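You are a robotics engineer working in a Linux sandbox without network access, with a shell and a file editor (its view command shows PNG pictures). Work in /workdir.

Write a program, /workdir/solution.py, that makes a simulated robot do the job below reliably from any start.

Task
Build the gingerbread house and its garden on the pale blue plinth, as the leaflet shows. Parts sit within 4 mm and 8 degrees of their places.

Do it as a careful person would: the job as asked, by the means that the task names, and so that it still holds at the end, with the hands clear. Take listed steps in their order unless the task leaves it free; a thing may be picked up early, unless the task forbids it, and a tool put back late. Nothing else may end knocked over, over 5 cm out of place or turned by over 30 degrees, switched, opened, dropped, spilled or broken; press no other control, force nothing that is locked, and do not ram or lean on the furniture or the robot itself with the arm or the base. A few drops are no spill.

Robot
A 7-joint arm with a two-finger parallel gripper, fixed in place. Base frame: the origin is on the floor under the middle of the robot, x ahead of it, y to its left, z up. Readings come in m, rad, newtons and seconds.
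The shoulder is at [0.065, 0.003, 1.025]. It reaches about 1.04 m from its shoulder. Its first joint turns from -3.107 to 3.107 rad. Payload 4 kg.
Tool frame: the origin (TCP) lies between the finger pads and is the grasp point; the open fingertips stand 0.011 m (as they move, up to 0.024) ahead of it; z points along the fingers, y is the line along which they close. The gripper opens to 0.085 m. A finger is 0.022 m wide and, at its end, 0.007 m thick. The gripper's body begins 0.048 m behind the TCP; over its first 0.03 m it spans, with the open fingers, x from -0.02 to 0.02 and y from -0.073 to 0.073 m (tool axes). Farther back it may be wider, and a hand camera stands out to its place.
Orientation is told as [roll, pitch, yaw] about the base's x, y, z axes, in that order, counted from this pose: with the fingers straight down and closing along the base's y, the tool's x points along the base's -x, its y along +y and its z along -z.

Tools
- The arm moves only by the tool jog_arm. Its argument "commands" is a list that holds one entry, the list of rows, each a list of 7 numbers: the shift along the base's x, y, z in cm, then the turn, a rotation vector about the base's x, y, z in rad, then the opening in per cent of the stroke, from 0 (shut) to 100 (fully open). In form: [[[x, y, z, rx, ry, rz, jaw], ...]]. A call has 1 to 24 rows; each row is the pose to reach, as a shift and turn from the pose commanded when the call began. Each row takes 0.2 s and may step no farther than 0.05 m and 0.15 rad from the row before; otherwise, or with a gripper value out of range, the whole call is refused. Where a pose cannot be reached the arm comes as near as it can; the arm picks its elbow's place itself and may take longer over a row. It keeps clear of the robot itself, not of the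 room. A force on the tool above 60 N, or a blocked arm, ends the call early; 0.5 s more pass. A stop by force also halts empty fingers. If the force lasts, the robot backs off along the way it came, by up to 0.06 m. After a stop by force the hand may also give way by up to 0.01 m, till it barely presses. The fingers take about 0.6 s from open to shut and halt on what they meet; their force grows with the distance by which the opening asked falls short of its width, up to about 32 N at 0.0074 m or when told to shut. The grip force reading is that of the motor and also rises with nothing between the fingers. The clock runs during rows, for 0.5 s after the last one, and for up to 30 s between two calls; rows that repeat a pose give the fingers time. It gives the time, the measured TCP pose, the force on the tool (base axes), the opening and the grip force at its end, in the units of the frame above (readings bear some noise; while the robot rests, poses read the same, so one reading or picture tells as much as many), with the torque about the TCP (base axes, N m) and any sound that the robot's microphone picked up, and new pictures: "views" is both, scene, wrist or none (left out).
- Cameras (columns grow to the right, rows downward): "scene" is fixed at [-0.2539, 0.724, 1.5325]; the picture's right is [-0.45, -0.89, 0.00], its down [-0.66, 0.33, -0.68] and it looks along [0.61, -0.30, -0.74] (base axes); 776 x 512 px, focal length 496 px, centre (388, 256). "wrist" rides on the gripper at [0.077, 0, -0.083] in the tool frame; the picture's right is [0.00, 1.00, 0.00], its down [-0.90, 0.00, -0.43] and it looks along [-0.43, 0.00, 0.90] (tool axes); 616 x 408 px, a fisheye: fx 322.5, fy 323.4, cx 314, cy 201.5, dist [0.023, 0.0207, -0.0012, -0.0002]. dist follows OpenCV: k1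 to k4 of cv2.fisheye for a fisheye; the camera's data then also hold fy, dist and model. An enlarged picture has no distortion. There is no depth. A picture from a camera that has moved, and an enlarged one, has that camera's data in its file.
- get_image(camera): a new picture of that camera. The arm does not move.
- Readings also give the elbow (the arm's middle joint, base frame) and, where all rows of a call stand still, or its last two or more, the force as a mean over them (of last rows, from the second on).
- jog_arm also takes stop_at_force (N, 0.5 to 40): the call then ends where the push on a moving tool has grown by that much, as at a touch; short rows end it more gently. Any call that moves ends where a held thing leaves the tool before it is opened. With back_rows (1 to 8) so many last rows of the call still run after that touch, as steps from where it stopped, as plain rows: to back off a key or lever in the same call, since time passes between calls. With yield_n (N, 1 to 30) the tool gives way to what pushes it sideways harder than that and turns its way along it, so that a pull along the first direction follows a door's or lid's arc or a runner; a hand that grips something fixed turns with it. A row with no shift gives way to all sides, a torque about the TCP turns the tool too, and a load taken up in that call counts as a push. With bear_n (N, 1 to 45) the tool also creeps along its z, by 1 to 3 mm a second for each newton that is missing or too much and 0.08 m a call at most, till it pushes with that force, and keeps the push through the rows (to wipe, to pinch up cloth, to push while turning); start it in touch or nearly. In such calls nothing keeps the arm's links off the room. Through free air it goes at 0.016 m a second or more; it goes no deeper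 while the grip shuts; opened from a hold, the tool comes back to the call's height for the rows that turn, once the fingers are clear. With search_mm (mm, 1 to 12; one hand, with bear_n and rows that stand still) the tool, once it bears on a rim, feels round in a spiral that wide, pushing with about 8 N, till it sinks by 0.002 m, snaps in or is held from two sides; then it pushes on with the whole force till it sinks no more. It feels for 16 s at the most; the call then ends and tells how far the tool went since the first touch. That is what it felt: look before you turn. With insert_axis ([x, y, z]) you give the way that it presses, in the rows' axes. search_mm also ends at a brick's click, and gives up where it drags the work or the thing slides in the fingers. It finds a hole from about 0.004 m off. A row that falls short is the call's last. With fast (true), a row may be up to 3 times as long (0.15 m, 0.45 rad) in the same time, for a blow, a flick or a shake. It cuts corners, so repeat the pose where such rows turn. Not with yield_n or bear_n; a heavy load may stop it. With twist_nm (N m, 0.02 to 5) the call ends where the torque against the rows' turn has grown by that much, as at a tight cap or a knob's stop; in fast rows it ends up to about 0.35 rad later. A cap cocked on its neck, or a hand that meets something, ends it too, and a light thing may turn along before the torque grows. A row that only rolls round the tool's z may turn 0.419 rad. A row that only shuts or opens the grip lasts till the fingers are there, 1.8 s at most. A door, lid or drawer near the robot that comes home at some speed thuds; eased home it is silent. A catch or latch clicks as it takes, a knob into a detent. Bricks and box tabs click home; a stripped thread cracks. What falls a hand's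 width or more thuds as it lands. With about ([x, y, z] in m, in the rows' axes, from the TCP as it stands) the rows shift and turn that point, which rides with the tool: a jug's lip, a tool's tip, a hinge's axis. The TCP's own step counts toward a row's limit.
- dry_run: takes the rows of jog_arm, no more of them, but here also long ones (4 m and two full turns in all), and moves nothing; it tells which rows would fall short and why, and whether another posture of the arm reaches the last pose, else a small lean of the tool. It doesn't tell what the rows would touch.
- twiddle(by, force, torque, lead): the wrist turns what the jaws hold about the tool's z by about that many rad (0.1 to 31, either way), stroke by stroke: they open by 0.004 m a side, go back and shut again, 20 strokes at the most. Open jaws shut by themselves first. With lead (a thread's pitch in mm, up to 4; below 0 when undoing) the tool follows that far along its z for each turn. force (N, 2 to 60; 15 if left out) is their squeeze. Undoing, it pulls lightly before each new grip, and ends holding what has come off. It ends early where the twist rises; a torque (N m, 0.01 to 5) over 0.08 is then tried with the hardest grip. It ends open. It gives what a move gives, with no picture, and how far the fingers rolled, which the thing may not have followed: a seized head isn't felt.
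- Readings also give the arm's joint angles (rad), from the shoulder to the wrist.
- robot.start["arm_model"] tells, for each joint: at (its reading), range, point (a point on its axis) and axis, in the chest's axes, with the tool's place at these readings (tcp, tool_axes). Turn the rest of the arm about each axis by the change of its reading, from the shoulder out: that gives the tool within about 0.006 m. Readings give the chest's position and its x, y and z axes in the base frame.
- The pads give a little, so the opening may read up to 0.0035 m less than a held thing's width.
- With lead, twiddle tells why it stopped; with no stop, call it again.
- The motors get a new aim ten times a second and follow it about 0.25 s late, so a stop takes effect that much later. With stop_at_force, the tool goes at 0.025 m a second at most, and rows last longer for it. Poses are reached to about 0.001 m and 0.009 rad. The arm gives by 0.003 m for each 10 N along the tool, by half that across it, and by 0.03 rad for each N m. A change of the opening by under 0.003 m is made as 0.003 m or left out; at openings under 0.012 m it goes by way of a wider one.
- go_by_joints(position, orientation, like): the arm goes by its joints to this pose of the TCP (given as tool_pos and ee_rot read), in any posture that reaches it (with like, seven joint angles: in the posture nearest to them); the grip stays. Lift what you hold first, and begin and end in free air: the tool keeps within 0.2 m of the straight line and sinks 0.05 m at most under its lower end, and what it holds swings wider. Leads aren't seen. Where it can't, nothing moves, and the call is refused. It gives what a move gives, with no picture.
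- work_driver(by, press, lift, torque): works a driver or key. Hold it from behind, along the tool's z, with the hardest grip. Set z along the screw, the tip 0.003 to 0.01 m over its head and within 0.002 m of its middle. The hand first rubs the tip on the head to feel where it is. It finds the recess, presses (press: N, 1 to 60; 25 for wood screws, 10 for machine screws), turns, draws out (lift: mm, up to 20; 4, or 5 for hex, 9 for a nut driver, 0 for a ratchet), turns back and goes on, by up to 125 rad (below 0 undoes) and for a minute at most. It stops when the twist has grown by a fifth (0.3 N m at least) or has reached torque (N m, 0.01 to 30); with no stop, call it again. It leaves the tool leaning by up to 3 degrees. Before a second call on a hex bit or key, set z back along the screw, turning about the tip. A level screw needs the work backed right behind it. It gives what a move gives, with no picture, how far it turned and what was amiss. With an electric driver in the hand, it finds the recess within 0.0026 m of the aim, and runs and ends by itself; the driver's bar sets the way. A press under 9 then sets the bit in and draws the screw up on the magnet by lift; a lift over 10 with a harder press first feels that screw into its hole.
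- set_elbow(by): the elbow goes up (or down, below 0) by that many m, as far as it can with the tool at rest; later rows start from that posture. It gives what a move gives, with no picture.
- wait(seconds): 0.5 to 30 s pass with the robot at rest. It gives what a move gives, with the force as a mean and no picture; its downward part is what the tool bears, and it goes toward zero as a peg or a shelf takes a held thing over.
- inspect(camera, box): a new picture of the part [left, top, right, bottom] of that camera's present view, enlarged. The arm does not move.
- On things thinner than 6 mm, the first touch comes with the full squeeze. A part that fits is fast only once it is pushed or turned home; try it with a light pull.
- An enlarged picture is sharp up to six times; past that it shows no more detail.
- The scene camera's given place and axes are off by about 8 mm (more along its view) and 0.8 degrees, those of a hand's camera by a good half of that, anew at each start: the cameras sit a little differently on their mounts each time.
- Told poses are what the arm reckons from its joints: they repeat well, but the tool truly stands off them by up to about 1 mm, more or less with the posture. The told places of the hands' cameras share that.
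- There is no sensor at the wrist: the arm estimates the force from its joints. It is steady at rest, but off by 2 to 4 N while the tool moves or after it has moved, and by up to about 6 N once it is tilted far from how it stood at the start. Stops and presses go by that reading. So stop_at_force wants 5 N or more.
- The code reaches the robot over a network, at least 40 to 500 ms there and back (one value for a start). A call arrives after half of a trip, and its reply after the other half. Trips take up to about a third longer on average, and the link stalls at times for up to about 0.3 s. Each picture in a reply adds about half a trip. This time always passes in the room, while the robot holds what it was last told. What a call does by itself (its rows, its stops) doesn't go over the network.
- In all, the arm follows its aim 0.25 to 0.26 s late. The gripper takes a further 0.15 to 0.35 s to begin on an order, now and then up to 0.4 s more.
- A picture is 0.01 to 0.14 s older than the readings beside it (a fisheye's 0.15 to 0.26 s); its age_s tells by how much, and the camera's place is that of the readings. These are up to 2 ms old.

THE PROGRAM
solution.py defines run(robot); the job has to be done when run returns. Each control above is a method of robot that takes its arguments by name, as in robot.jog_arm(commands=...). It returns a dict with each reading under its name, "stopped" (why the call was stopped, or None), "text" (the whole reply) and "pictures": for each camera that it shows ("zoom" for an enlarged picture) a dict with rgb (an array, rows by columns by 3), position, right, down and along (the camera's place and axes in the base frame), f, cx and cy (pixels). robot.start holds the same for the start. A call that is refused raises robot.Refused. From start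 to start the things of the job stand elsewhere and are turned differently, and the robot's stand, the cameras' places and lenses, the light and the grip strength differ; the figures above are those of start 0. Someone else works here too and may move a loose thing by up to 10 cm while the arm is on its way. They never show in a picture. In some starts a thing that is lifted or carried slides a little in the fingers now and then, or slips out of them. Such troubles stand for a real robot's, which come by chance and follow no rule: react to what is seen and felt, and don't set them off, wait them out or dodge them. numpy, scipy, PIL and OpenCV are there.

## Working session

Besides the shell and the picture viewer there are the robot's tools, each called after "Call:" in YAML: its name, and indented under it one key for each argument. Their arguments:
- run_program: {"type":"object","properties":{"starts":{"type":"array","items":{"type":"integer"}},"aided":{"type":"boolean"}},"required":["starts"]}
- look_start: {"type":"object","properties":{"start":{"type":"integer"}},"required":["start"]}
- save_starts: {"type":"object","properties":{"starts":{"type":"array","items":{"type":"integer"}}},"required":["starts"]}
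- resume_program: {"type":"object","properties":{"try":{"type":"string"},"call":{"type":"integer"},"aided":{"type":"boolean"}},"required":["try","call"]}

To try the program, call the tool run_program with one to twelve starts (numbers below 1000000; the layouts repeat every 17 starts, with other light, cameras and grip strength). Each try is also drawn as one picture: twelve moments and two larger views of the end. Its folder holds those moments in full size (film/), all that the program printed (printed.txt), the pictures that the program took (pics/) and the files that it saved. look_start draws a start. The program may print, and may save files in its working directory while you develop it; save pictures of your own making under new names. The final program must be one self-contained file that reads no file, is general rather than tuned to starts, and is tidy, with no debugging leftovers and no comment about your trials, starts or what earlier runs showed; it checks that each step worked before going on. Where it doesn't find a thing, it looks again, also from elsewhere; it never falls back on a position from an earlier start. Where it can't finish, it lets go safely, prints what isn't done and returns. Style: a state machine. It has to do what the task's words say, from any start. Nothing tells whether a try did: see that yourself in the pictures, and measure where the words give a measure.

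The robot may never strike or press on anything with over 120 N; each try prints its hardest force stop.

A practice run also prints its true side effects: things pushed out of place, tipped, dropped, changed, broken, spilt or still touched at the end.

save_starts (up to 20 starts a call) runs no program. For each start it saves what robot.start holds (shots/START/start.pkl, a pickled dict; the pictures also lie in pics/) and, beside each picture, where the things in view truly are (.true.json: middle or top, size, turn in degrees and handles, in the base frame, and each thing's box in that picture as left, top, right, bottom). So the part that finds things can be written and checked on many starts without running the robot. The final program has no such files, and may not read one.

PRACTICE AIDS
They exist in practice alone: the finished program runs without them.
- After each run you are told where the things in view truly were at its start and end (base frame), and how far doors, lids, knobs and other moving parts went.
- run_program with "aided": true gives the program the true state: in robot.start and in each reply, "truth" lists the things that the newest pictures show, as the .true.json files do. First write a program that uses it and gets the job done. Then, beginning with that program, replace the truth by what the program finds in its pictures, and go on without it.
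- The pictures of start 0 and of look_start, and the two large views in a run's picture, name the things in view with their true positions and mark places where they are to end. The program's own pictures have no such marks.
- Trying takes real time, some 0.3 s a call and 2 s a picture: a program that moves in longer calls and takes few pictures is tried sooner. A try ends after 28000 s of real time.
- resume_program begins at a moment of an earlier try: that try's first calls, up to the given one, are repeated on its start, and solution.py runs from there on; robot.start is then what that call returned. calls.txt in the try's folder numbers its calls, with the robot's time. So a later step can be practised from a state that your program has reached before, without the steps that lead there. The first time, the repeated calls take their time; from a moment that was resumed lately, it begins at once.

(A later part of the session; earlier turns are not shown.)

Call:
run_program:
  starts: [34,35,36,40,41,38]

```text
start 34: the program ran to its end; ended at 1422 s after 962 calls; force stops 0; side effects: none; picture: runs/023_start34/film.png
truly, at the start (base frame, m): candy stick middle [0.064, 0.629, 0.76], turned -45.0 degrees; window gable middle [0.315, 0.675, 0.781], turned -45.0 degrees; side wall middle [0.226, 0.764, 0.762], turned -45.0 degrees; side wall middle [0.194, 0.732, 0.762], turned -45.0 degrees; chocolate chimney middle [0.649, 0.088, 0.742], turned -57.0 degrees; door gable middle [0.283, 0.643, 0.781], turned -45.0 degrees; dark tree half middle [0.156, 0.707, 0.76], turned -45.0 degrees; dark tree half middle [0.216, 0.647, 0.76], turned -45.0 degrees; biscuit door middle [0.276, 0.587, 0.755], turned -45.0 degrees; gingerbread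 figure middle [0.244, 0.555, 0.763], turned -45.0 degrees; wafer fence middle [0.124, 0.675, 0.749], turned -45.0 degrees; wafer fence middle [0.184, 0.615, 0.749], turned -45.0 degrees; light tree half middle [0.467, 0.212, 0.759], turned -45.0 degrees; roof panel middle [0.614, 0.356, 0.736], turned 113.0 degrees; gumdrop middle [0.004, 0.57, 0.729], turned -45.0 degrees; light tree half middle [0.527, 0.152, 0.759], turned -45.0 degrees
truly, at the end (base frame, m): candy stick middle [0.328, 0.398, 0.761], turned -32.0 degrees; window gable middle [0.464, 0.492, 0.782], turned -45.0 degrees; side wall middle [0.399, 0.492, 0.763], turned -135.0 degrees; side wall middle [0.464, 0.427, 0.763], turned -135.0 degrees; chocolate chimney middle [0.454, 0.483, 0.851], turned -45.0 degrees; door gable middle [0.399, 0.427, 0.782], turned -45.0 degrees; dark tree half middle [0.363, 0.542, 0.761], turned 135.0 degrees; dark tree half middle [0.513, 0.392, 0.761], turned -45.0 degrees; biscuit door middle [0.395, 0.398, 0.756], turned -135.0 degrees; gingerbread figure middle [0.329, 0.463, 0.764], turned -45.0 degrees; wafer fence middle [0.296, 0.431, 0.75], turned 135.0 degrees; wafer fence middle [0.403, 0.325, 0.75], turned -45.0 degrees; light tree half middle [0.364, 0.542, 0.775], turned -134.0 degrees; roof panel middle [0.407, 0.483, 0.824], turned -45.0 degrees; gumdrop middle [0.43, 0.36, 0.744], turned -25.0 degrees; light tree half middle [0.513, 0.392, 0.775], turned 46.0 degrees
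the house and its garden are built

start 35: the program ran to its end; ended at 1044 s after 852 calls; force stops 0; side effects: none; picture: runs/023_start35/film.png
truly, at the start (base frame, m): candy stick middle [0.064, 0.629, 0.76], turned -45.0 degrees; window gable middle [0.315, 0.675, 0.781], turned -45.0 degrees; side wall middle [0.226, 0.764, 0.762], turned -45.0 degrees; side wall middle [0.195, 0.732, 0.762], turned -45.0 degrees; chocolate chimney middle [0.677, 0.149, 0.745], turned 77.0 degrees; door gable middle [0.283, 0.643, 0.781], turned -45.0 degrees; dark tree half middle [0.156, 0.707, 0.76], turned -45.0 degrees; dark tree half middle [0.216, 0.647, 0.76], turned -45.0 degrees; biscuit door middle [0.276, 0.587, 0.755], turned -45.0 degrees; gingerbread figure middle [0.244, 0.555, 0.763], turned -45.0 degrees; wafer fence middle [0.124, 0.675, 0.749], turned -45.0 degrees; wafer fence middle [0.184, 0.615, 0.749], turned -45.0 degrees; light tree half middle [0.467, 0.212, 0.759], turned -45.0 degrees; roof panel middle [0.594, 0.325, 0.736], turned -45.0 degrees; gumdrop middle [0.025, 0.728, 0.734], turned 155.0 degrees; light tree half middle [0.527, 0.152, 0.759], turned -45.0 degrees
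truly, at the end (base frame, m): candy stick middle [0.328, 0.399, 0.761], turned -90.0 degrees; window gable middle [0.464, 0.492, 0.782], turned -45.0 degrees; side wall middle [0.464, 0.426, 0.763], turned -135.0 degrees; chocolate chimney middle [0.454, 0.482, 0.851], turned -45.0 degrees; door gable middle [0.399, 0.427, 0.782], turned -45.0 degrees; dark tree half middle [0.363, 0.542, 0.761], turned 135.0 degrees; dark tree half middle [0.513, 0.392, 0.761], turned -44.0 degrees; biscuit door middle [0.395, 0.397, 0.756], turned -134.0 degrees; gingerbread figure middle [0.329, 0.463, 0.764], turned -46.0 degrees; wafer fence middle [0.297, 0.43, 0.75], turned 135.0 degrees; wafer fence middle [0.403, 0.324, 0.75], turned -45.0 degrees; light tree half middle [0.363, 0.542, 0.775], turned 45.0 degrees; roof panel middle [0.408, 0.483, 0.824], turned 135.0 degrees; gumdrop middle [0.43, 0.359, 0.744], turned 174.0 degrees; light tree half middle [0.514, 0.392, 0.775], turned 45.0 degrees; roof panel middle [0.456, 0.436, 0.824], turned 135.0 degrees
the house and its garden are built

start 36: the program ran to its end; ended at 1177 s after 897 calls; force stops 0; side effects: none; picture: runs/023_start36/film.png
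truly, at the start (base frame, m): candy stick middle [0.028, 0.665, 0.76], turned -45.0 degrees; window gable middle [0.279, 0.711, 0.781], turned -45.0 degrees; side wall middle [0.191, 0.799, 0.762], turned -45.0 degrees; side wall middle [0.159, 0.767, 0.762], turned -45.0 degrees; chocolate chimney middle [0.547, 0.238, 0.745], turned 53.0 degrees; door gable middle [0.248, 0.679, 0.781], turned -45.0 degrees; dark tree half middle [0.12, 0.742, 0.76], turned -45.0 degrees; dark tree half middle [0.18, 0.682, 0.76], turned -45.0 degrees; biscuit door middle [0.241, 0.622, 0.755], turned -45.0 degrees; gingerbread figure middle [0.209, 0.59, 0.763], turned -45.0 degrees; wafer fence middle [0.089, 0.711, 0.749], turned -45.0 degrees; wafer fence middle [0.149, 0.651, 0.749], turned -45.0 degrees; light tree half middle [0.431, 0.247, 0.759], turned -45.0 degrees; roof panel middle [0.603, 0.382, 0.736], turned 126.0 degrees; gumdrop middle [0.042, 0.698, 0.74], turned 160.0 degrees; light tree half middle [0.491, 0.187, 0.759], turned -45.0 degrees
truly, at the end (base frame, m): candy stick middle [0.293, 0.435, 0.761], turned -165.0 degrees; window gable middle [0.429, 0.527, 0.782], turned -45.0 degrees; side wall middle [0.363, 0.528, 0.763], turned -135.0 degrees; side wall middle [0.429, 0.462, 0.763], turned -135.0 degrees; chocolate chimney middle [0.419, 0.518, 0.851], turned -45.0 degrees; door gable middle [0.363, 0.462, 0.782], turned -45.0 degrees; dark tree half middle [0.328, 0.577, 0.761], turned 135.0 degrees; dark tree half middle [0.478, 0.427, 0.761], turned -46.0 degrees; biscuit door middle [0.359, 0.433, 0.756], turned -134.0 degrees; gingerbread figure middle [0.294, 0.498, 0.764], turned -44.0 degrees; wafer fence middle [0.261, 0.466, 0.75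], turned -45.0 degrees; wafer fence middle [0.367, 0.36, 0.75], turned -45.0 degrees; light tree half middle [0.328, 0.577, 0.775], turned 46.0 degrees; roof panel middle [0.373, 0.519, 0.824], turned 135.0 degrees; gumdrop middle [0.395, 0.395, 0.744], turned 173.0 degrees; light tree half middle [0.478, 0.427, 0.775], turned -135.0 degrees
the house and its garden are built

start 40: the program ran to its end; ended at 1620 s after 930 calls; force stops 0; side effects: none; picture: runs/023_start40/film.png
truly, at the start (base frame, m): candy stick middle [0.099, 0.523, 0.76], turned -45.0 degrees; window gable middle [0.35, 0.569, 0.781], turned -45.0 degrees; side wall middle [0.262, 0.658, 0.762], turned -45.0 degrees; side wall middle [0.23, 0.626, 0.762], turned -45.0 degrees; chocolate chimney middle [0.648, -0.099, 0.731], turned 30.0 degrees; door gable middle [0.318, 0.537, 0.781], turned -45.0 degrees; dark tree half middle [0.191, 0.601, 0.76], turned -45.0 degrees; dark tree half middle [0.251, 0.541, 0.76], turned -45.0 degrees; biscuit door middle [0.311, 0.481, 0.755], turned -45.0 degrees; gingerbread figure middle [0.279, 0.449, 0.763], turned -45.0 degrees; wafer fence middle [0.159, 0.569, 0.749], turned -45.0 degrees; wafer fence middle [0.219, 0.509, 0.749], turned -45.0 degrees; light tree half middle [0.502, 0.106, 0.759], turned -45.0 degrees; roof panel middle [0.629, 0.219, 0.736], turned -45.0 degrees; gumdrop middle [0.011, 0.641, 0.734], turned -163.0 degrees; light tree half middle [0.562, 0.046, 0.759], turned -45.0 degrees
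truly, at the end (base frame, m): candy stick middle [0.364, 0.293, 0.761], turned 120.0 degrees; window gable middle [0.5, 0.386, 0.782], turned -45.0 degrees; side wall middle [0.434, 0.386, 0.763], turned -135.0 degrees; side wall middle [0.5, 0.321, 0.763], turned 45.0 degrees; chocolate chimney middle [0.489, 0.376, 0.851], turned 135.0 degrees; door gable middle [0.435, 0.321, 0.782], turned -45.0 degrees; dark tree half middle [0.399, 0.435, 0.761], turned 135.0 degrees; dark tree half middle [0.549, 0.285, 0.761], turned -45.0 degrees; biscuit door middle [0.43, 0.291, 0.756], turned -134.0 degrees; gingerbread figure middle [0.364, 0.357, 0.764], turned -45.0 degrees; wafer fence middle [0.332, 0.325, 0.75], turned 134.0 degrees; wafer fence middle [0.438, 0.218, 0.75], turned -45.0 degrees; light tree half middle [0.399, 0.435, 0.775], turned 45.0 degrees; roof panel middle [0.443, 0.378, 0.824], turned 135.0 degrees; gumdrop middle [0.466, 0.253, 0.744], turned 137.0 degrees; light tree half middle [0.549, 0.286, 0.775], turned -134.0 degrees
the chimney has left the fingers
the house and its garden are built

start 41: the program ran to its end; ended at 1300 s after 985 calls; force stops 0; side effects: none; picture: runs/023_start41/film.png
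truly, at the start (base frame, m): candy stick middle [0.028, 0.665, 0.76], turned -45.0 degrees; window gable middle [0.279, 0.711, 0.781], turned -45.0 degrees; side wall middle [0.191, 0.799, 0.762], turned -45.0 degrees; side wall middle [0.159, 0.767, 0.762], turned -45.0 degrees; chocolate chimney middle [0.543, 0.099, 0.745], turned -82.0 degrees; door gable middle [0.248, 0.679, 0.781], turned -45.0 degrees; dark tree half middle [0.12, 0.742, 0.76], turned -45.0 degrees; dark tree half middle [0.18, 0.682, 0.76], turned -45.0 degrees; biscuit door middle [0.241, 0.622, 0.755], turned -45.0 degrees; gingerbread figure middle [0.209, 0.59, 0.763], turned -45.0 degrees; wafer fence middle [0.089, 0.711, 0.749], turned -45.0 degrees; wafer fence middle [0.149, 0.651, 0.749], turned -45.0 degrees; light tree half middle [0.431, 0.247, 0.759], turned -45.0 degrees; roof panel middle [0.691, 0.333, 0.736], turned 156.0 degrees; gumdrop middle [0.014, 0.786, 0.734], turned -112.0 degrees; light tree half middle [0.491, 0.187, 0.759], turned -45.0 degrees
truly, at the end (base frame, m): candy stick middle [0.293, 0.434, 0.761], turned -90.0 degrees; window gable middle [0.429, 0.527, 0.782], turned -45.0 degrees; side wall middle [0.363, 0.528, 0.763], turned -135.0 degrees; side wall middle [0.429, 0.462, 0.763], turned -135.0 degrees; chocolate chimney middle [0.418, 0.517, 0.851], turned -45.0 degrees; door gable middle [0.364, 0.462, 0.782], turned -45.0 degrees; dark tree half middle [0.328, 0.577, 0.761], turned 135.0 degrees; dark tree half middle [0.478, 0.427, 0.761], turned -45.0 degrees; biscuit door middle [0.359, 0.433, 0.756], turned -136.0 degrees; gingerbread figure middle [0.294, 0.499, 0.764], turned -46.0 degrees; wafer fence middle [0.261, 0.466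, 0.75], turned -45.0 degrees; wafer fence middle [0.367, 0.36, 0.75], turned -45.0 degrees; light tree half middle [0.328, 0.577, 0.775], turned 45.0 degrees; roof panel middle [0.372, 0.519, 0.824], turned 135.0 degrees; gumdrop middle [0.395, 0.395, 0.744], turned -113.0 degrees; light tree half middle [0.478, 0.427, 0.775], turned 45.0 degrees
the house and its garden are built

start 38: the program ran to its end; ended at 1100 s after 903 calls; force stops 0; side effects: none; picture: runs/023_start38/film.png
truly, at the start (base frame, m): candy stick middle [-0.007, 0.629, 0.76], turned -45.0 degrees; window gable middle [0.244, 0.675, 0.781], turned -45.0 degrees; side wall middle [0.156, 0.764, 0.762], turned -45.0 degrees; side wall middle [0.124, 0.732, 0.762], turned -45.0 degrees; chocolate chimney middle [0.339, 0.199, 0.742], turned 54.0 degrees; door gable middle [0.212, 0.643, 0.781], turned -45.0 degrees; dark tree half middle [0.085, 0.707, 0.76], turned -45.0 degrees; dark tree half middle [0.145, 0.647, 0.76], turned -45.0 degrees; biscuit door middle [0.205, 0.587, 0.755], turned -45.0 degrees; gingerbread figure middle [0.173, 0.555, 0.763], turned -45.0 degrees; wafer fence middle [0.053, 0.675, 0.749], turned -45.0 degrees; wafer fence middle [0.113, 0.615, 0.749], turned -45.0 degrees; light tree half middle [0.396, 0.212, 0.759], turned -45.0 degrees; roof panel middle [0.57, 0.322, 0.736], turned -46.0 degrees; gumdrop middle [0.033, 0.774, 0.734], turned 28.0 degrees; light tree half middle [0.456, 0.152, 0.759], turned -45.0 degrees
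truly, at the end (base frame, m): candy stick middle [0.258, 0.398, 0.761], turned 105.0 degrees; window gable middle [0.394, 0.492, 0.782], turned -45.0 degrees; side wall middle [0.328, 0.493, 0.763], turned -135.0 degrees; side wall middle [0.394, 0.427, 0.763], turned -135.0 degrees; chocolate chimney middle [0.384, 0.482, 0.851], turned 135.0 degrees; door gable middle [0.328, 0.427, 0.782], turned -45.0 degrees; dark tree half middle [0.293, 0.542, 0.761], turned 135.0 degrees; dark tree half middle [0.443, 0.392, 0.761], turned -45.0 degrees; biscuit door middle [0.324, 0.397, 0.756], turned -135.0 degrees; gingerbread figure middle [0.258, 0.463, 0.764], turned -45.0 degrees; wafer fence middle [0.226, 0.431, 0.75], turned 135.0 degrees; wafer fence middle [0.332, 0.325, 0.75], turned -45.0 degrees; light tree half middle [0.293, 0.542, 0.775], turned 45.0 degrees; roof panel middle [0.337, 0.484, 0.824], turned -45.0 degrees; gumdrop middle [0.36, 0.359, 0.744], turned 84.0 degrees; light tree half middle [0.442, 0.392, 0.775], turned 45.0 degrees
the house and its garden are built
```

```bash
cd /workdir; cp -r src src_bak2; ls; ls dev; wc -l src/*; cat dev/sm.sh; bash dev/sm.sh 023 200
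```

```text
dev
pics
runs
shots
solution.py
src
src_bak1
src_bak2
start0
_all.py
cols.pkl
ed.py
kits.pkl
lay.py
ld.py
lg.py
lib0.py
lo.sh
loose0.pkl
mk.py
mont.py
rl.py
sm.sh
t1.py
t10.py
t11.py
t12.py
t13.py
t14.py
t15.py
t16.py
t17.py
t18.py
t19.py
t2.py
t20.py
t21.py
t22.py
t23.py
t24.py
t25.py
t26.py
t3.py
t4.py
t5.py
t6.py
t7.py
t8.py
t9.py
vis0.py
x_grip.py
x_look.py
x_roll.py
x_survey.py
z_dev.py
  259 src/a_geometry.py
  109 src/b_kit.py
  321 src/c_vision.py
  207 src/e_arm.py
  225 src/f_parts.py
  206 src/h_plan.py
  446 src/i_builder.py
 1773 total
#!/bin/bash
# sm.sh RUNPREFIX : the unusual events of each run
for d in /workdir/runs/$1*; do echo "== $(basename $d) $(tail -1 $d/calls.txt)"; awk '
/^\[/{st=$4; if($4=="reach"||$4=="examine"){p=$5" "$6" "$7; sub(/ w[0-9].*/,"",p)}}
/^\[/&&$4~/^(search|withdraw|let_go|lost|recover|set_aside|review)$/{printf "%s %s(%s); ",$1,$4,p}
/^\[/&&$4=="grip"&&/False$/{printf "%s detour(%s); ",$1,p}
/^\[/&&$4=="examine"&&prev=="choose"&&last~/done=False/&&prev2=="check"{printf "%s recheck(%s); ",$1,p}
/SOUND|REFUSED|SHORT|Traceback/{printf "%s(%s,%s); ",$1,st,p}
/^\[/{prev2=prev;prev=$4;last=$0}
END{print ""}' $d/log.txt | cut -c1-${2:-900}; done
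== 023_start34 962 1422.2 s set_elbow
[628 detour(orange gumdrop); SHORT(examine,orange gumdrop); SHORT(examine,orange gumdrop); SHORT(examine,orange gumdrop); SHORT(examine,orange gumdrop); SHORT(insert,right candy stick); [900 review(le
== 023_start35 852 1044.1 s set_elbow
[824 review(left fence); 
== 023_start36 897 1177.3 s jog_arm
[871 review(left fence); 
== 023_start38 903 1100.5 s jog_arm
[878 review(left fence); 
== 023_start40 930 1619.6 s set_elbow
[323 detour(chimney); [332 lost(chimney); [334 search(chimney); [360 detour(chimney); [902 review(left fence); 
== 023_start41 985 1299.8 s set_elbow
[118 recheck(window gable); [155 withdraw(right wall); [817 withdraw(right fence); [828 withdraw(right fence); [839 withdraw(right fence); [855 withdraw(right fence); [866 withdraw(right fence); [926 
```

```bash
cd /workdir; cat src/a_geometry.py src/b_kit.py
```

```text
"""Builds the gingerbread house and its garden on the plinth, step by step as the leaflet shows.

The kit's parts are described by their shapes.  Each is found by fitting its shape to the pictures, gripped just
hard enough to carry it, measured again in the hand above its place, let down, and checked.  `Builder` is the state
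machine that does this; everything before it is geometry, vision and arm handling.

Poses are 4 x 4 matrices in the base frame, in metres.  Shapes are written down in millimetres.
"""
import collections
import contextlib
import functools
import itertools
import math

import cv2
import numpy as np
from scipy.interpolate import interp1d
from scipy.ndimage import gaussian_filter1d
from scipy.optimize import least_squares
from scipy.spatial import ConvexHull
from scipy.spatial.transform import Rotation, Slerp

MM = 0.001
DEG = math.pi / 180
X_AXIS, Y_AXIS, UP = np.eye(3)


# ---------------------------------------------------------------------------------------------------- geometry

def turn(vector):
    """Rotation matrix of a rotation vector."""
    return cv2.Rodrigues(np.asarray(vector, float))[0]


def turn_of(matrix):
    """Rotation vector of a rotation matrix."""
    return Rotation.from_matrix(matrix).as_rotvec()


def frame(position=(0, 0, 0), rotation=None):
    pose = np.eye(4)
    pose[:3, 3] = position
    if rotation is not None:
        pose[:3, :3] = rotation
    return pose


def at(x=0, y=0, z=0, yaw=0, pitch=0, roll=0):
    """Pose from millimetres and degrees."""
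    rotation = turn(UP * yaw * DEG) @ turn(Y_AXIS * pitch * DEG) @ turn(X_AXIS * roll * DEG)
    return frame(np.array([x, y, z]) * MM, rotation)


def inverse(pose):
    return frame(-pose[:3, :3].T @ pose[:3, 3], pose[:3, :3].T)


def placed(pose, points):
    return np.asarray(points) @ pose[:3, :3].T + pose[:3, 3]


def shifted(pose, shift):
    return frame(pose[:3, 3] + shift, pose[:3, :3])


def motion(six):
    """Pose of a small motion: three shifts, then a rotation vector."""
    return frame(six[:3], turn(six[3:]))


def motion_of(pose):
    return np.r_[pose[:3, 3], turn_of(pose[:3, :3])]


def unit(vectors):
    return vectors / (np.linalg.norm(vectors, axis=-1, keepdims=True) + 1e-12)


def wrapped(angle):
    return (angle + math.pi) % (2 * math.pi) - math.pi


def turn_between(a, b):
    """Rotation vector that takes the direction a to the direction b by the shortest way."""
    axis = np.cross(a, b)
    return unit(axis) * math.atan2(np.linalg.norm(axis), np.dot(a, b))


def box(x, y, z):
    """Corners of a box; a single number stands for the range from minus to plus that number."""
    return np.array(list(itertools.product(*[(-r, r) if np.isscalar(r) else r for r in (x, y, z)])), float)


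def circle(x, y, radius, sides=24):
    angles = np.arange(sides) * 2 * math.pi / sides
    return np.c_[x + radius * np.cos(angles), y + radius * np.sin(angles)]


def rectangle(x, y, length, width):
    return np.array([[-1, -1], [1, -1], [1, 1], [-1, 1]]) * [length / 2, width / 2] + [x, y]


def stroke(start, end, width):
    start, end = np.array(start, float), np.array(end, float)
    side = unit(end - start)[::-1] * [-width / 2, width / 2]
    return np.array([start - side, end - side, end + side, start + side])


def mirrored(outline):
    return [(-a, b) for a, b in outline]


def slab(outline, thickness):
    """Corners of a plate whose outline lies in the x-z plane."""
    return np.array([(x, y, z) for x, z in outline for y in (-thickness / 2, thickness / 2)], float)


def lathed(profile, sides=24):
    """Corners of a body of revolution about z, from (radius, height) pairs."""
    return np.vstack([np.c_[circle(0, 0, r, sides), np.full(sides, z)] for r, z in profile])


class Shape:
    """A rigid thing: convex pieces with their colours, and marks (outlines on its faces).

    It keeps samples of its edges, for fitting to pictures, and of its skin, for colour and clearance tests.
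    """

    def __init__(self, pieces, marks=(), rounding=0.0, spacing=2.5):
        self.rounding, self.spacing = rounding * MM, spacing * MM
        self.hulls = [ConvexHull(np.asarray(corners, float) * MM) for corners, _ in pieces]
        self.colours, self.marks = [colour for _, colour in pieces], marks
        faces = [hull.equations[np.unique(hull.equations.round(6), axis=0, return_index=True)[1]]
                 for hull in self.hulls]
        self.planes = np.vstack(faces)
        self.first_plane = np.cumsum([0] + [len(f) for f in faces[:-1]])
        self.corners = np.vstack([hull.points[hull.vertices] for hull in self.hulls])
        self.low, self.high = self.corners.min(0), self.corners.max(0)
        self.middle = (self.low + self.high) / 2
        self.radius = np.linalg.norm(self.corners - self.middle, axis=1).max()

    def piece_distances(self, points):
        return np.maximum.reduceat(points @ self.planes[:, :3].T + self.planes[:, 3], self.first_plane, axis=1)

    def distance(self, points):
        """How far each point is outside the shape at least; negative inside."""
        return self.piece_distances(points).min(1)

    def hides(self, points, eye):
        """Whether the shape stands between each point and the eye."""
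        ray = eye - points
        offset = points @ self.planes[:, :3].T + self.planes[:, 3] + 0.15 * MM
        rate = ray @ self.planes[:, :3].T
        crossing = -offset / np.where(np.abs(rate) < 1e-12, 1e-12, rate)
        enter = np.maximum.reduceat(np.where(rate <= -1e-12, crossing, 0.0), self.first_plane, axis=1)
        leave = np.minimum.reduceat(np.where(rate > -1e-12, crossing, 1.0), self.first_plane, axis=1)
        return (np.maximum(enter, 0) < np.minimum(leave, 1)).any(1)

    def _bare(self, points, piece):
        distances = self.piece_distances(points)
        distances[:, piece] = 1
        return distances.min(1) > 0.1 * MM

    def _along(self, start, end):
        length = np.linalg.norm(end - start)
        count = int(min(40, max(1, round(length / self.spacing))))
        return start + np.outer((np.arange(count) + 0.5) / count, end - start), length / count

    def edges(self):
        """Samples of the edges: point, tangent, both faces' normals, outward direction, length and colour."""
        rows = []
        for piece, hull in enumerate(self.hulls):
            for face, neighbours in enumerate(hull.neighbors):
                for other in neighbours[neighbours > face]:
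                    first, second = hull.equations[[face, other], :3]
                    start, end = hull.points[np.intersect1d(hull.simplices[face], hull.simplices[other])]
                    if first @ second > 0.9999 or np.linalg.norm(end - start) < 0.9 * MM:
                        continue
                    points, length = self._along(start, end)
                    rows += [(p, unit(end - start), first, second, unit(first + second), length, self.colours[piece])
                             for p in points[self._bare(points, piece)]]
        for plane, outline, colour in self.marks:
            corners = placed(plane, np.c_[np.asarray(outline) * MM, np.zeros(len(outline))])
            normal = plane[:3, 2]
            for start, end in zip(corners, np.roll(corners, -1, 0)):
                outward = unit(np.cross(end - start, normal))
                outward *= np.sign(outward @ (start - corners.mean(0)))
                points, length = self._along(start, end)
                rows += [(p, unit(end - start), normal, normal, outward, length, colour) for p in points]
        return [np.array(column) for column in zip(*rows)]

    def skin(self):
        """Evenly spread samples of the surface: point, normal and colour."""
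        rng, rows = np.random.default_rng(0), []
        for piece, hull in enumerate(self.hulls):
            triangles = hull.points[hull.simplices]
            areas = np.linalg.norm(np.cross(*(triangles[:, 1:] - triangles[:, :1]).transpose(1, 0, 2)), axis=1)
            count = int(min(3000, hull.area / self.spacing ** 2)) + 1
            face = np.searchsorted(np.cumsum(areas), (np.arange(count) + 0.5) / count * areas.sum())
            points = np.einsum("nk,nkd->nd", rng.dirichlet([1, 1, 1], count), triangles[face])
            bare = self._bare(points, piece)
            rows += [(p, n, self.colours[piece]) for p, n in zip(points[bare], hull.equations[face[bare], :3])]
        points, normals, colours = (np.array(column) for column in zip(*rows))
        colours = colours.astype("U12")
        for plane, outline, colour in self.marks:
            flat = placed(inverse(plane), points) / MM
            sides = ConvexHull(outline).equations
            colours[(np.abs(flat[:, 2]) < 2) & ((flat[:, :2] @ sides[:, :2].T + sides[:, 2]).max(1) < 0)] = colour
        return points, normals, colours

    def cloud(self):
        """Corners, edges and skin, thinned out for clearance tests."""
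        points = np.vstack([self.corners, self.edges[0], self.skin[0]])
        return points[np.unique(np.floor(points / (2 * self.spacing)), axis=0, return_index=True)[1]]


class Body:
    """A shape at a pose."""

    def __init__(self, shape, pose):
        self.shape, self.pose = shape, pose

    @property
    def middle(self):
        return placed(self.pose, self.shape.middle)

    def distance(self, points, within):
        """Least distance of the points from the body, or `within` if none is nearer than that."""
        local = (points - self.pose[:3, 3]) @ self.pose[:3, :3]
        near = local[((local > self.shape.low - within) & (local < self.shape.high + within)).all(1)]
        return min(within, self.shape.distance(near).min()) if len(near) else within

    def hides(self, points, eye):
        back = inverse(self.pose)
        points, eye = placed(back, points), placed(back, eye)
        rays, middle = unit(points - eye), self.shape.middle - eye
        near = middle @ middle - np.maximum(rays @ middle, 0) ** 2 < self.shape.radius ** 2
        hidden = np.zeros(len(points), bool)
        if near.any():
            hidden[near] = self.shape.hides(points[near], eye)
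        return hidden


def gaps(movers, bodies, within):
    """For each of the bodies, its least distance from any of the movers, up to `within`."""
    points = np.vstack([placed(mover.pose, mover.shape.cloud) for mover in movers])
    low, high = points.min(0), points.max(0)
    result = np.full(len(bodies), within)
    for index, body in enumerate(bodies):
        middle = body.middle
        if np.linalg.norm(middle - np.clip(middle, low, high)) < body.shape.radius + within:
            result[index] = body.distance(points, within)
        if 0 < result[index] < within:
            corners = placed(body.pose, body.shape.corners)
            result[index] = min(mover.distance(corners, result[index]) for mover in movers)
    return result


# ---------------------------------------------------------------------------------------------------- the kit
# The kit's frame lies in the middle of the plinth's top: x to the back, y to the left, z up.
# A plate's own frame lies in the middle of its shoulder line: x along it, y through it, z up.

PLATE = 7.0
TAB_DEPTH = 13.0
MAT_Z, TABLE_Z = -17.0, -23.0
ROOF_SLOPE, RIDGE_Z = 35.0, 92.0


def plate(colour, middle_pieces, side_pieces=(), tab=0, marks=(), side_marks=()):
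    """A symmetric plate from the right halves of its middle pieces and from its right-hand pieces."""
    if tab:
        middle_pieces = [*middle_pieces, [(tab, 0), (tab, 1.5 - TAB_DEPTH), (tab - 1.5, -TAB_DEPTH)]]
    outlines = [half + mirrored(half) for half in middle_pieces]
    outlines += [outline for piece in side_pieces for outline in (piece, mirrored(piece))]
    marks = [*marks, *side_marks, *[(mirrored(outline), tint) for outline, tint in side_marks]]
    faces = [at(y=-PLATE / 2 - 0.7, roll=90), at(y=PLATE / 2 + 0.7, yaw=180, roll=90)]
    return Shape([(slab(outline, PLATE), colour) for outline in outlines],
                 [(face, outline, tint) for face in faces for outline, tint in marks], rounding=0.8)


def gable(marks):
    body = [[(50, 0), (50, 57), (0, RIDGE_Z)]]
    hook = [[(50, 40), (55.7, 45.2), (54.1, 54.1), (50, 57)], [(55.7, 45.2), (64.5, 57.8), (59.3, 61.5), (54.1, 54.1)]]
    return plate("ginger", body, hook, 30, marks, [(stroke((0.6, 86), (46.3, 54), 1.9), "icing")])


def arc(z, radius, first):
    return [(radius * math.cos(a * DEG), z + radius * math.sin(a * DEG)) for a in range(first, 91, 30)]


DOORWAY = [(12, 2)] + arc(29, 12, 0)
DOOR_GABLE = gable([(circle(0, 65.5, 6.6, 12), "red"), (DOORWAY + mirrored(DOORWAY)[-2::-1], "dark")])
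WINDOW_GABLE = gable([(circle(0, 65.5, 6.6, 12), "yellow")])
WALL = plate("ginger", [[(42, 0), (42, 54)]], tab=24)
DARK_TREE = plate("fir", [[(27, 0), (14.5, 25)]], [[(3.8, 25), (14.5, 25), (14, 26), (3.8, 26)],
                                                   [(3.8, 26), (21, 26), (8.5, 50), (5.3, 50), (3.8, 46)]], 12)
LIGHT_TREE = plate("lime", [[(21, 26.5), (2, 66)]], [[(5.3, 0), (27, 0), (14, 26.5), (3.8, 26.5), (3.8, 1.5)]])
FIGURE = plate("ginger", [[(13, 0), (9, 22)], [(9, 22), (9, 34)], [(7, 34), (7, 38)], arc(45, 10, -30)],
               [[(9, 26), (21, 25), (23, 29.5), (21, 34), (9, 34)]], 10)
DOOR = plate("crimson", [[(12, 0)] + arc(28, 12, 0)], tab=8)
FENCE = plate("wafer", [[(27, 0), (27, 16)]],
              [[(x - 4.8, 16), (x + 4.8, 16), (x + 4.8, 22), (x, 27), (x - 4.8, 22)] for x in (7.4, 22.2)], 18,
              [(rectangle(0, 7.5, 50, 1.9), "icing")])
CANDY = Shape([(lathed([(3.8, -13), (5, -11.5), (5, 47), (3.2, 49)], 16), "icing")])
GUMDROP_PROFILE = [(7.8, 0), (9, 1.2), (9, 20.5), (6.6, 26.2), (2.5, 29)]
ORANGE_GUMDROP = Shape([(lathed(GUMDROP_PROFILE), "orange")], spacing=2)
PURPLE_GUMDROP = Shape([(lathed(GUMDROP_PROFILE), "purple")], spacing=2)
PANEL = Shape([(box(59, 31, (0, 6)), "ginger"), (lathed([(9, 6), (9, 17), (6, 20)]), "red")],
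              [(at(z=7), circle(x, 0, 4.5, 12), tint)
               for x, tint in ((-42, "fir"), (-22, "yellow"), (22, "yellow"), (42, "fir"))], rounding=0.4)
ROLL = Shape([(lathed([(6, -59), (7, -58), (7, 58), (6, 59)], 16)[:, ::-1], "wafer")])
CHIMNEY_LEG = [(18, 0), (18, 18), (8, 18), (8, 5), (15, 0)]
CHIMNEY = Shape([(box(18, 11, (18, 36)), "chocolate"), (slab(CHIMNEY_LEG, 22), "chocolate"),
                 (slab(mirrored(CHIMNEY_LEG), 22), "chocolate"), (box(18.5, 11.5, (36, 39)), "icing")],
                rounding=0.4, spacing=2)

SLOTS = [(-16, 0, 7.6, 60.6), (76, 0, 7.6, 60.6), (-40, -18, 16.6, 7.6), (-40, 75, 7.6, 20.6)] + [
    (x, side * y, length, width) for side in (1, -1)
    for x, y, length, width in ((30, 46.5, 48.6, 7.6), (40, 106, 7.6, 24.6), (-86, 75, 7.6, 36.6))]
HOLES = [(-86, 30, 5.35), (-86, -30, 5.35), (-42, -70, 9.5), (-42, -108, 9.5)]
PLINTH = Shape([(box(105, 140, (MAT_Z, 0)), "blue")],
               [(at(), outline, "socket") for outline in
                [rectangle(*slot) for slot in SLOTS] + [circle(*hole, 20) for hole in HOLES]], spacing=3)
LEAFLET_SPACE = Shape([(slab([(0, 0), (170, 290), (300, 290), (300, 0)], 900), "paper")])


def levelled(shape, pose):
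    """For a round part that lies on its side, the equivalent pose whose y axis is level."""
    axis = 0 if shape is ROLL else 2
    if shape not in (ROLL, CANDY, ORANGE_GUMDROP, PURPLE_GUMDROP) or abs(pose[2, axis]) > 0.7:
        return pose
    level = unit(np.cross(UP, pose[:3, axis]))
    return frame(pose[:3, 3], turn(turn_between(pose[:3, 1], level)) @ pose[:3, :3])


# ---------------------------------------------------------------------------------------------------- the hand

def fingertip(opening):
    """How far the fingertips stand ahead of the TCP, in mm, at an opening in mm."""
    return math.sqrt(57.5 ** 2 - (opening / 2 - 5.7) ** 2) - 33.3


@functools.lru_cache(maxsize=None)
def hand(opening, with_wrist=True):
    """The fingers, and the rest of the hand if asked for, in the tool's frame, at an opening in whole mm."""
    def link(outline, half_width):
        return np.array([(x, y, z) for y, z in outline for x in (-half_width, half_width)])

    def bar(start, end, radius, half_width):
        return link(np.vstack([circle(*start, radius, 8), circle(*end, radius, 8)]), half_width)

    half, tip = opening / 2, fingertip(opening)
    crank = 0.8 * (1 - opening / 85) - 0.12
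    knuckle = (30.6 + 31.7 * math.cos(crank), -83.5 + 31.7 * math.sin(crank))
    finger = [box(11, (half, half + 7.3), (tip - 38, tip)),
              link([(half + 7, tip - 4), (half + 12, tip - 6), (half + 14, tip - 38), (half + 7, tip - 38)], 9),
              link([(half + 2, tip - 38), (half + 14, tip - 34), (half + 31, tip - 47), (half + 31, tip - 57),
                    (half + 2, tip - 52)], 13.5),
              bar((half + 7.5, tip - 44.5), (13.2, -77.5), 6.5, 19.5),
              bar((half + 25.5, tip - 51), knuckle, 6.5, 12), bar((30.6, -83.5), knuckle, 7.5, 12.5)]
    fixed = [box(19, 38, (-100, -63)), lathed([(39, -140), (39, -90)], 12), lathed([(47, -330), (43, -135)], 12),
             box((74, 106), 14, (-116, -84)), box((35, 80), 6, (-125, -100)), box((-66, -38), 20, (-135, -80)),
             box((35, 85), 48, (-178, -135))]
    pieces = finger + [piece * [1, -1, 1] for piece in finger] + (fixed if with_wrist else [])
    return Shape([(piece, "dark") for piece in pieces], spacing=4)
```

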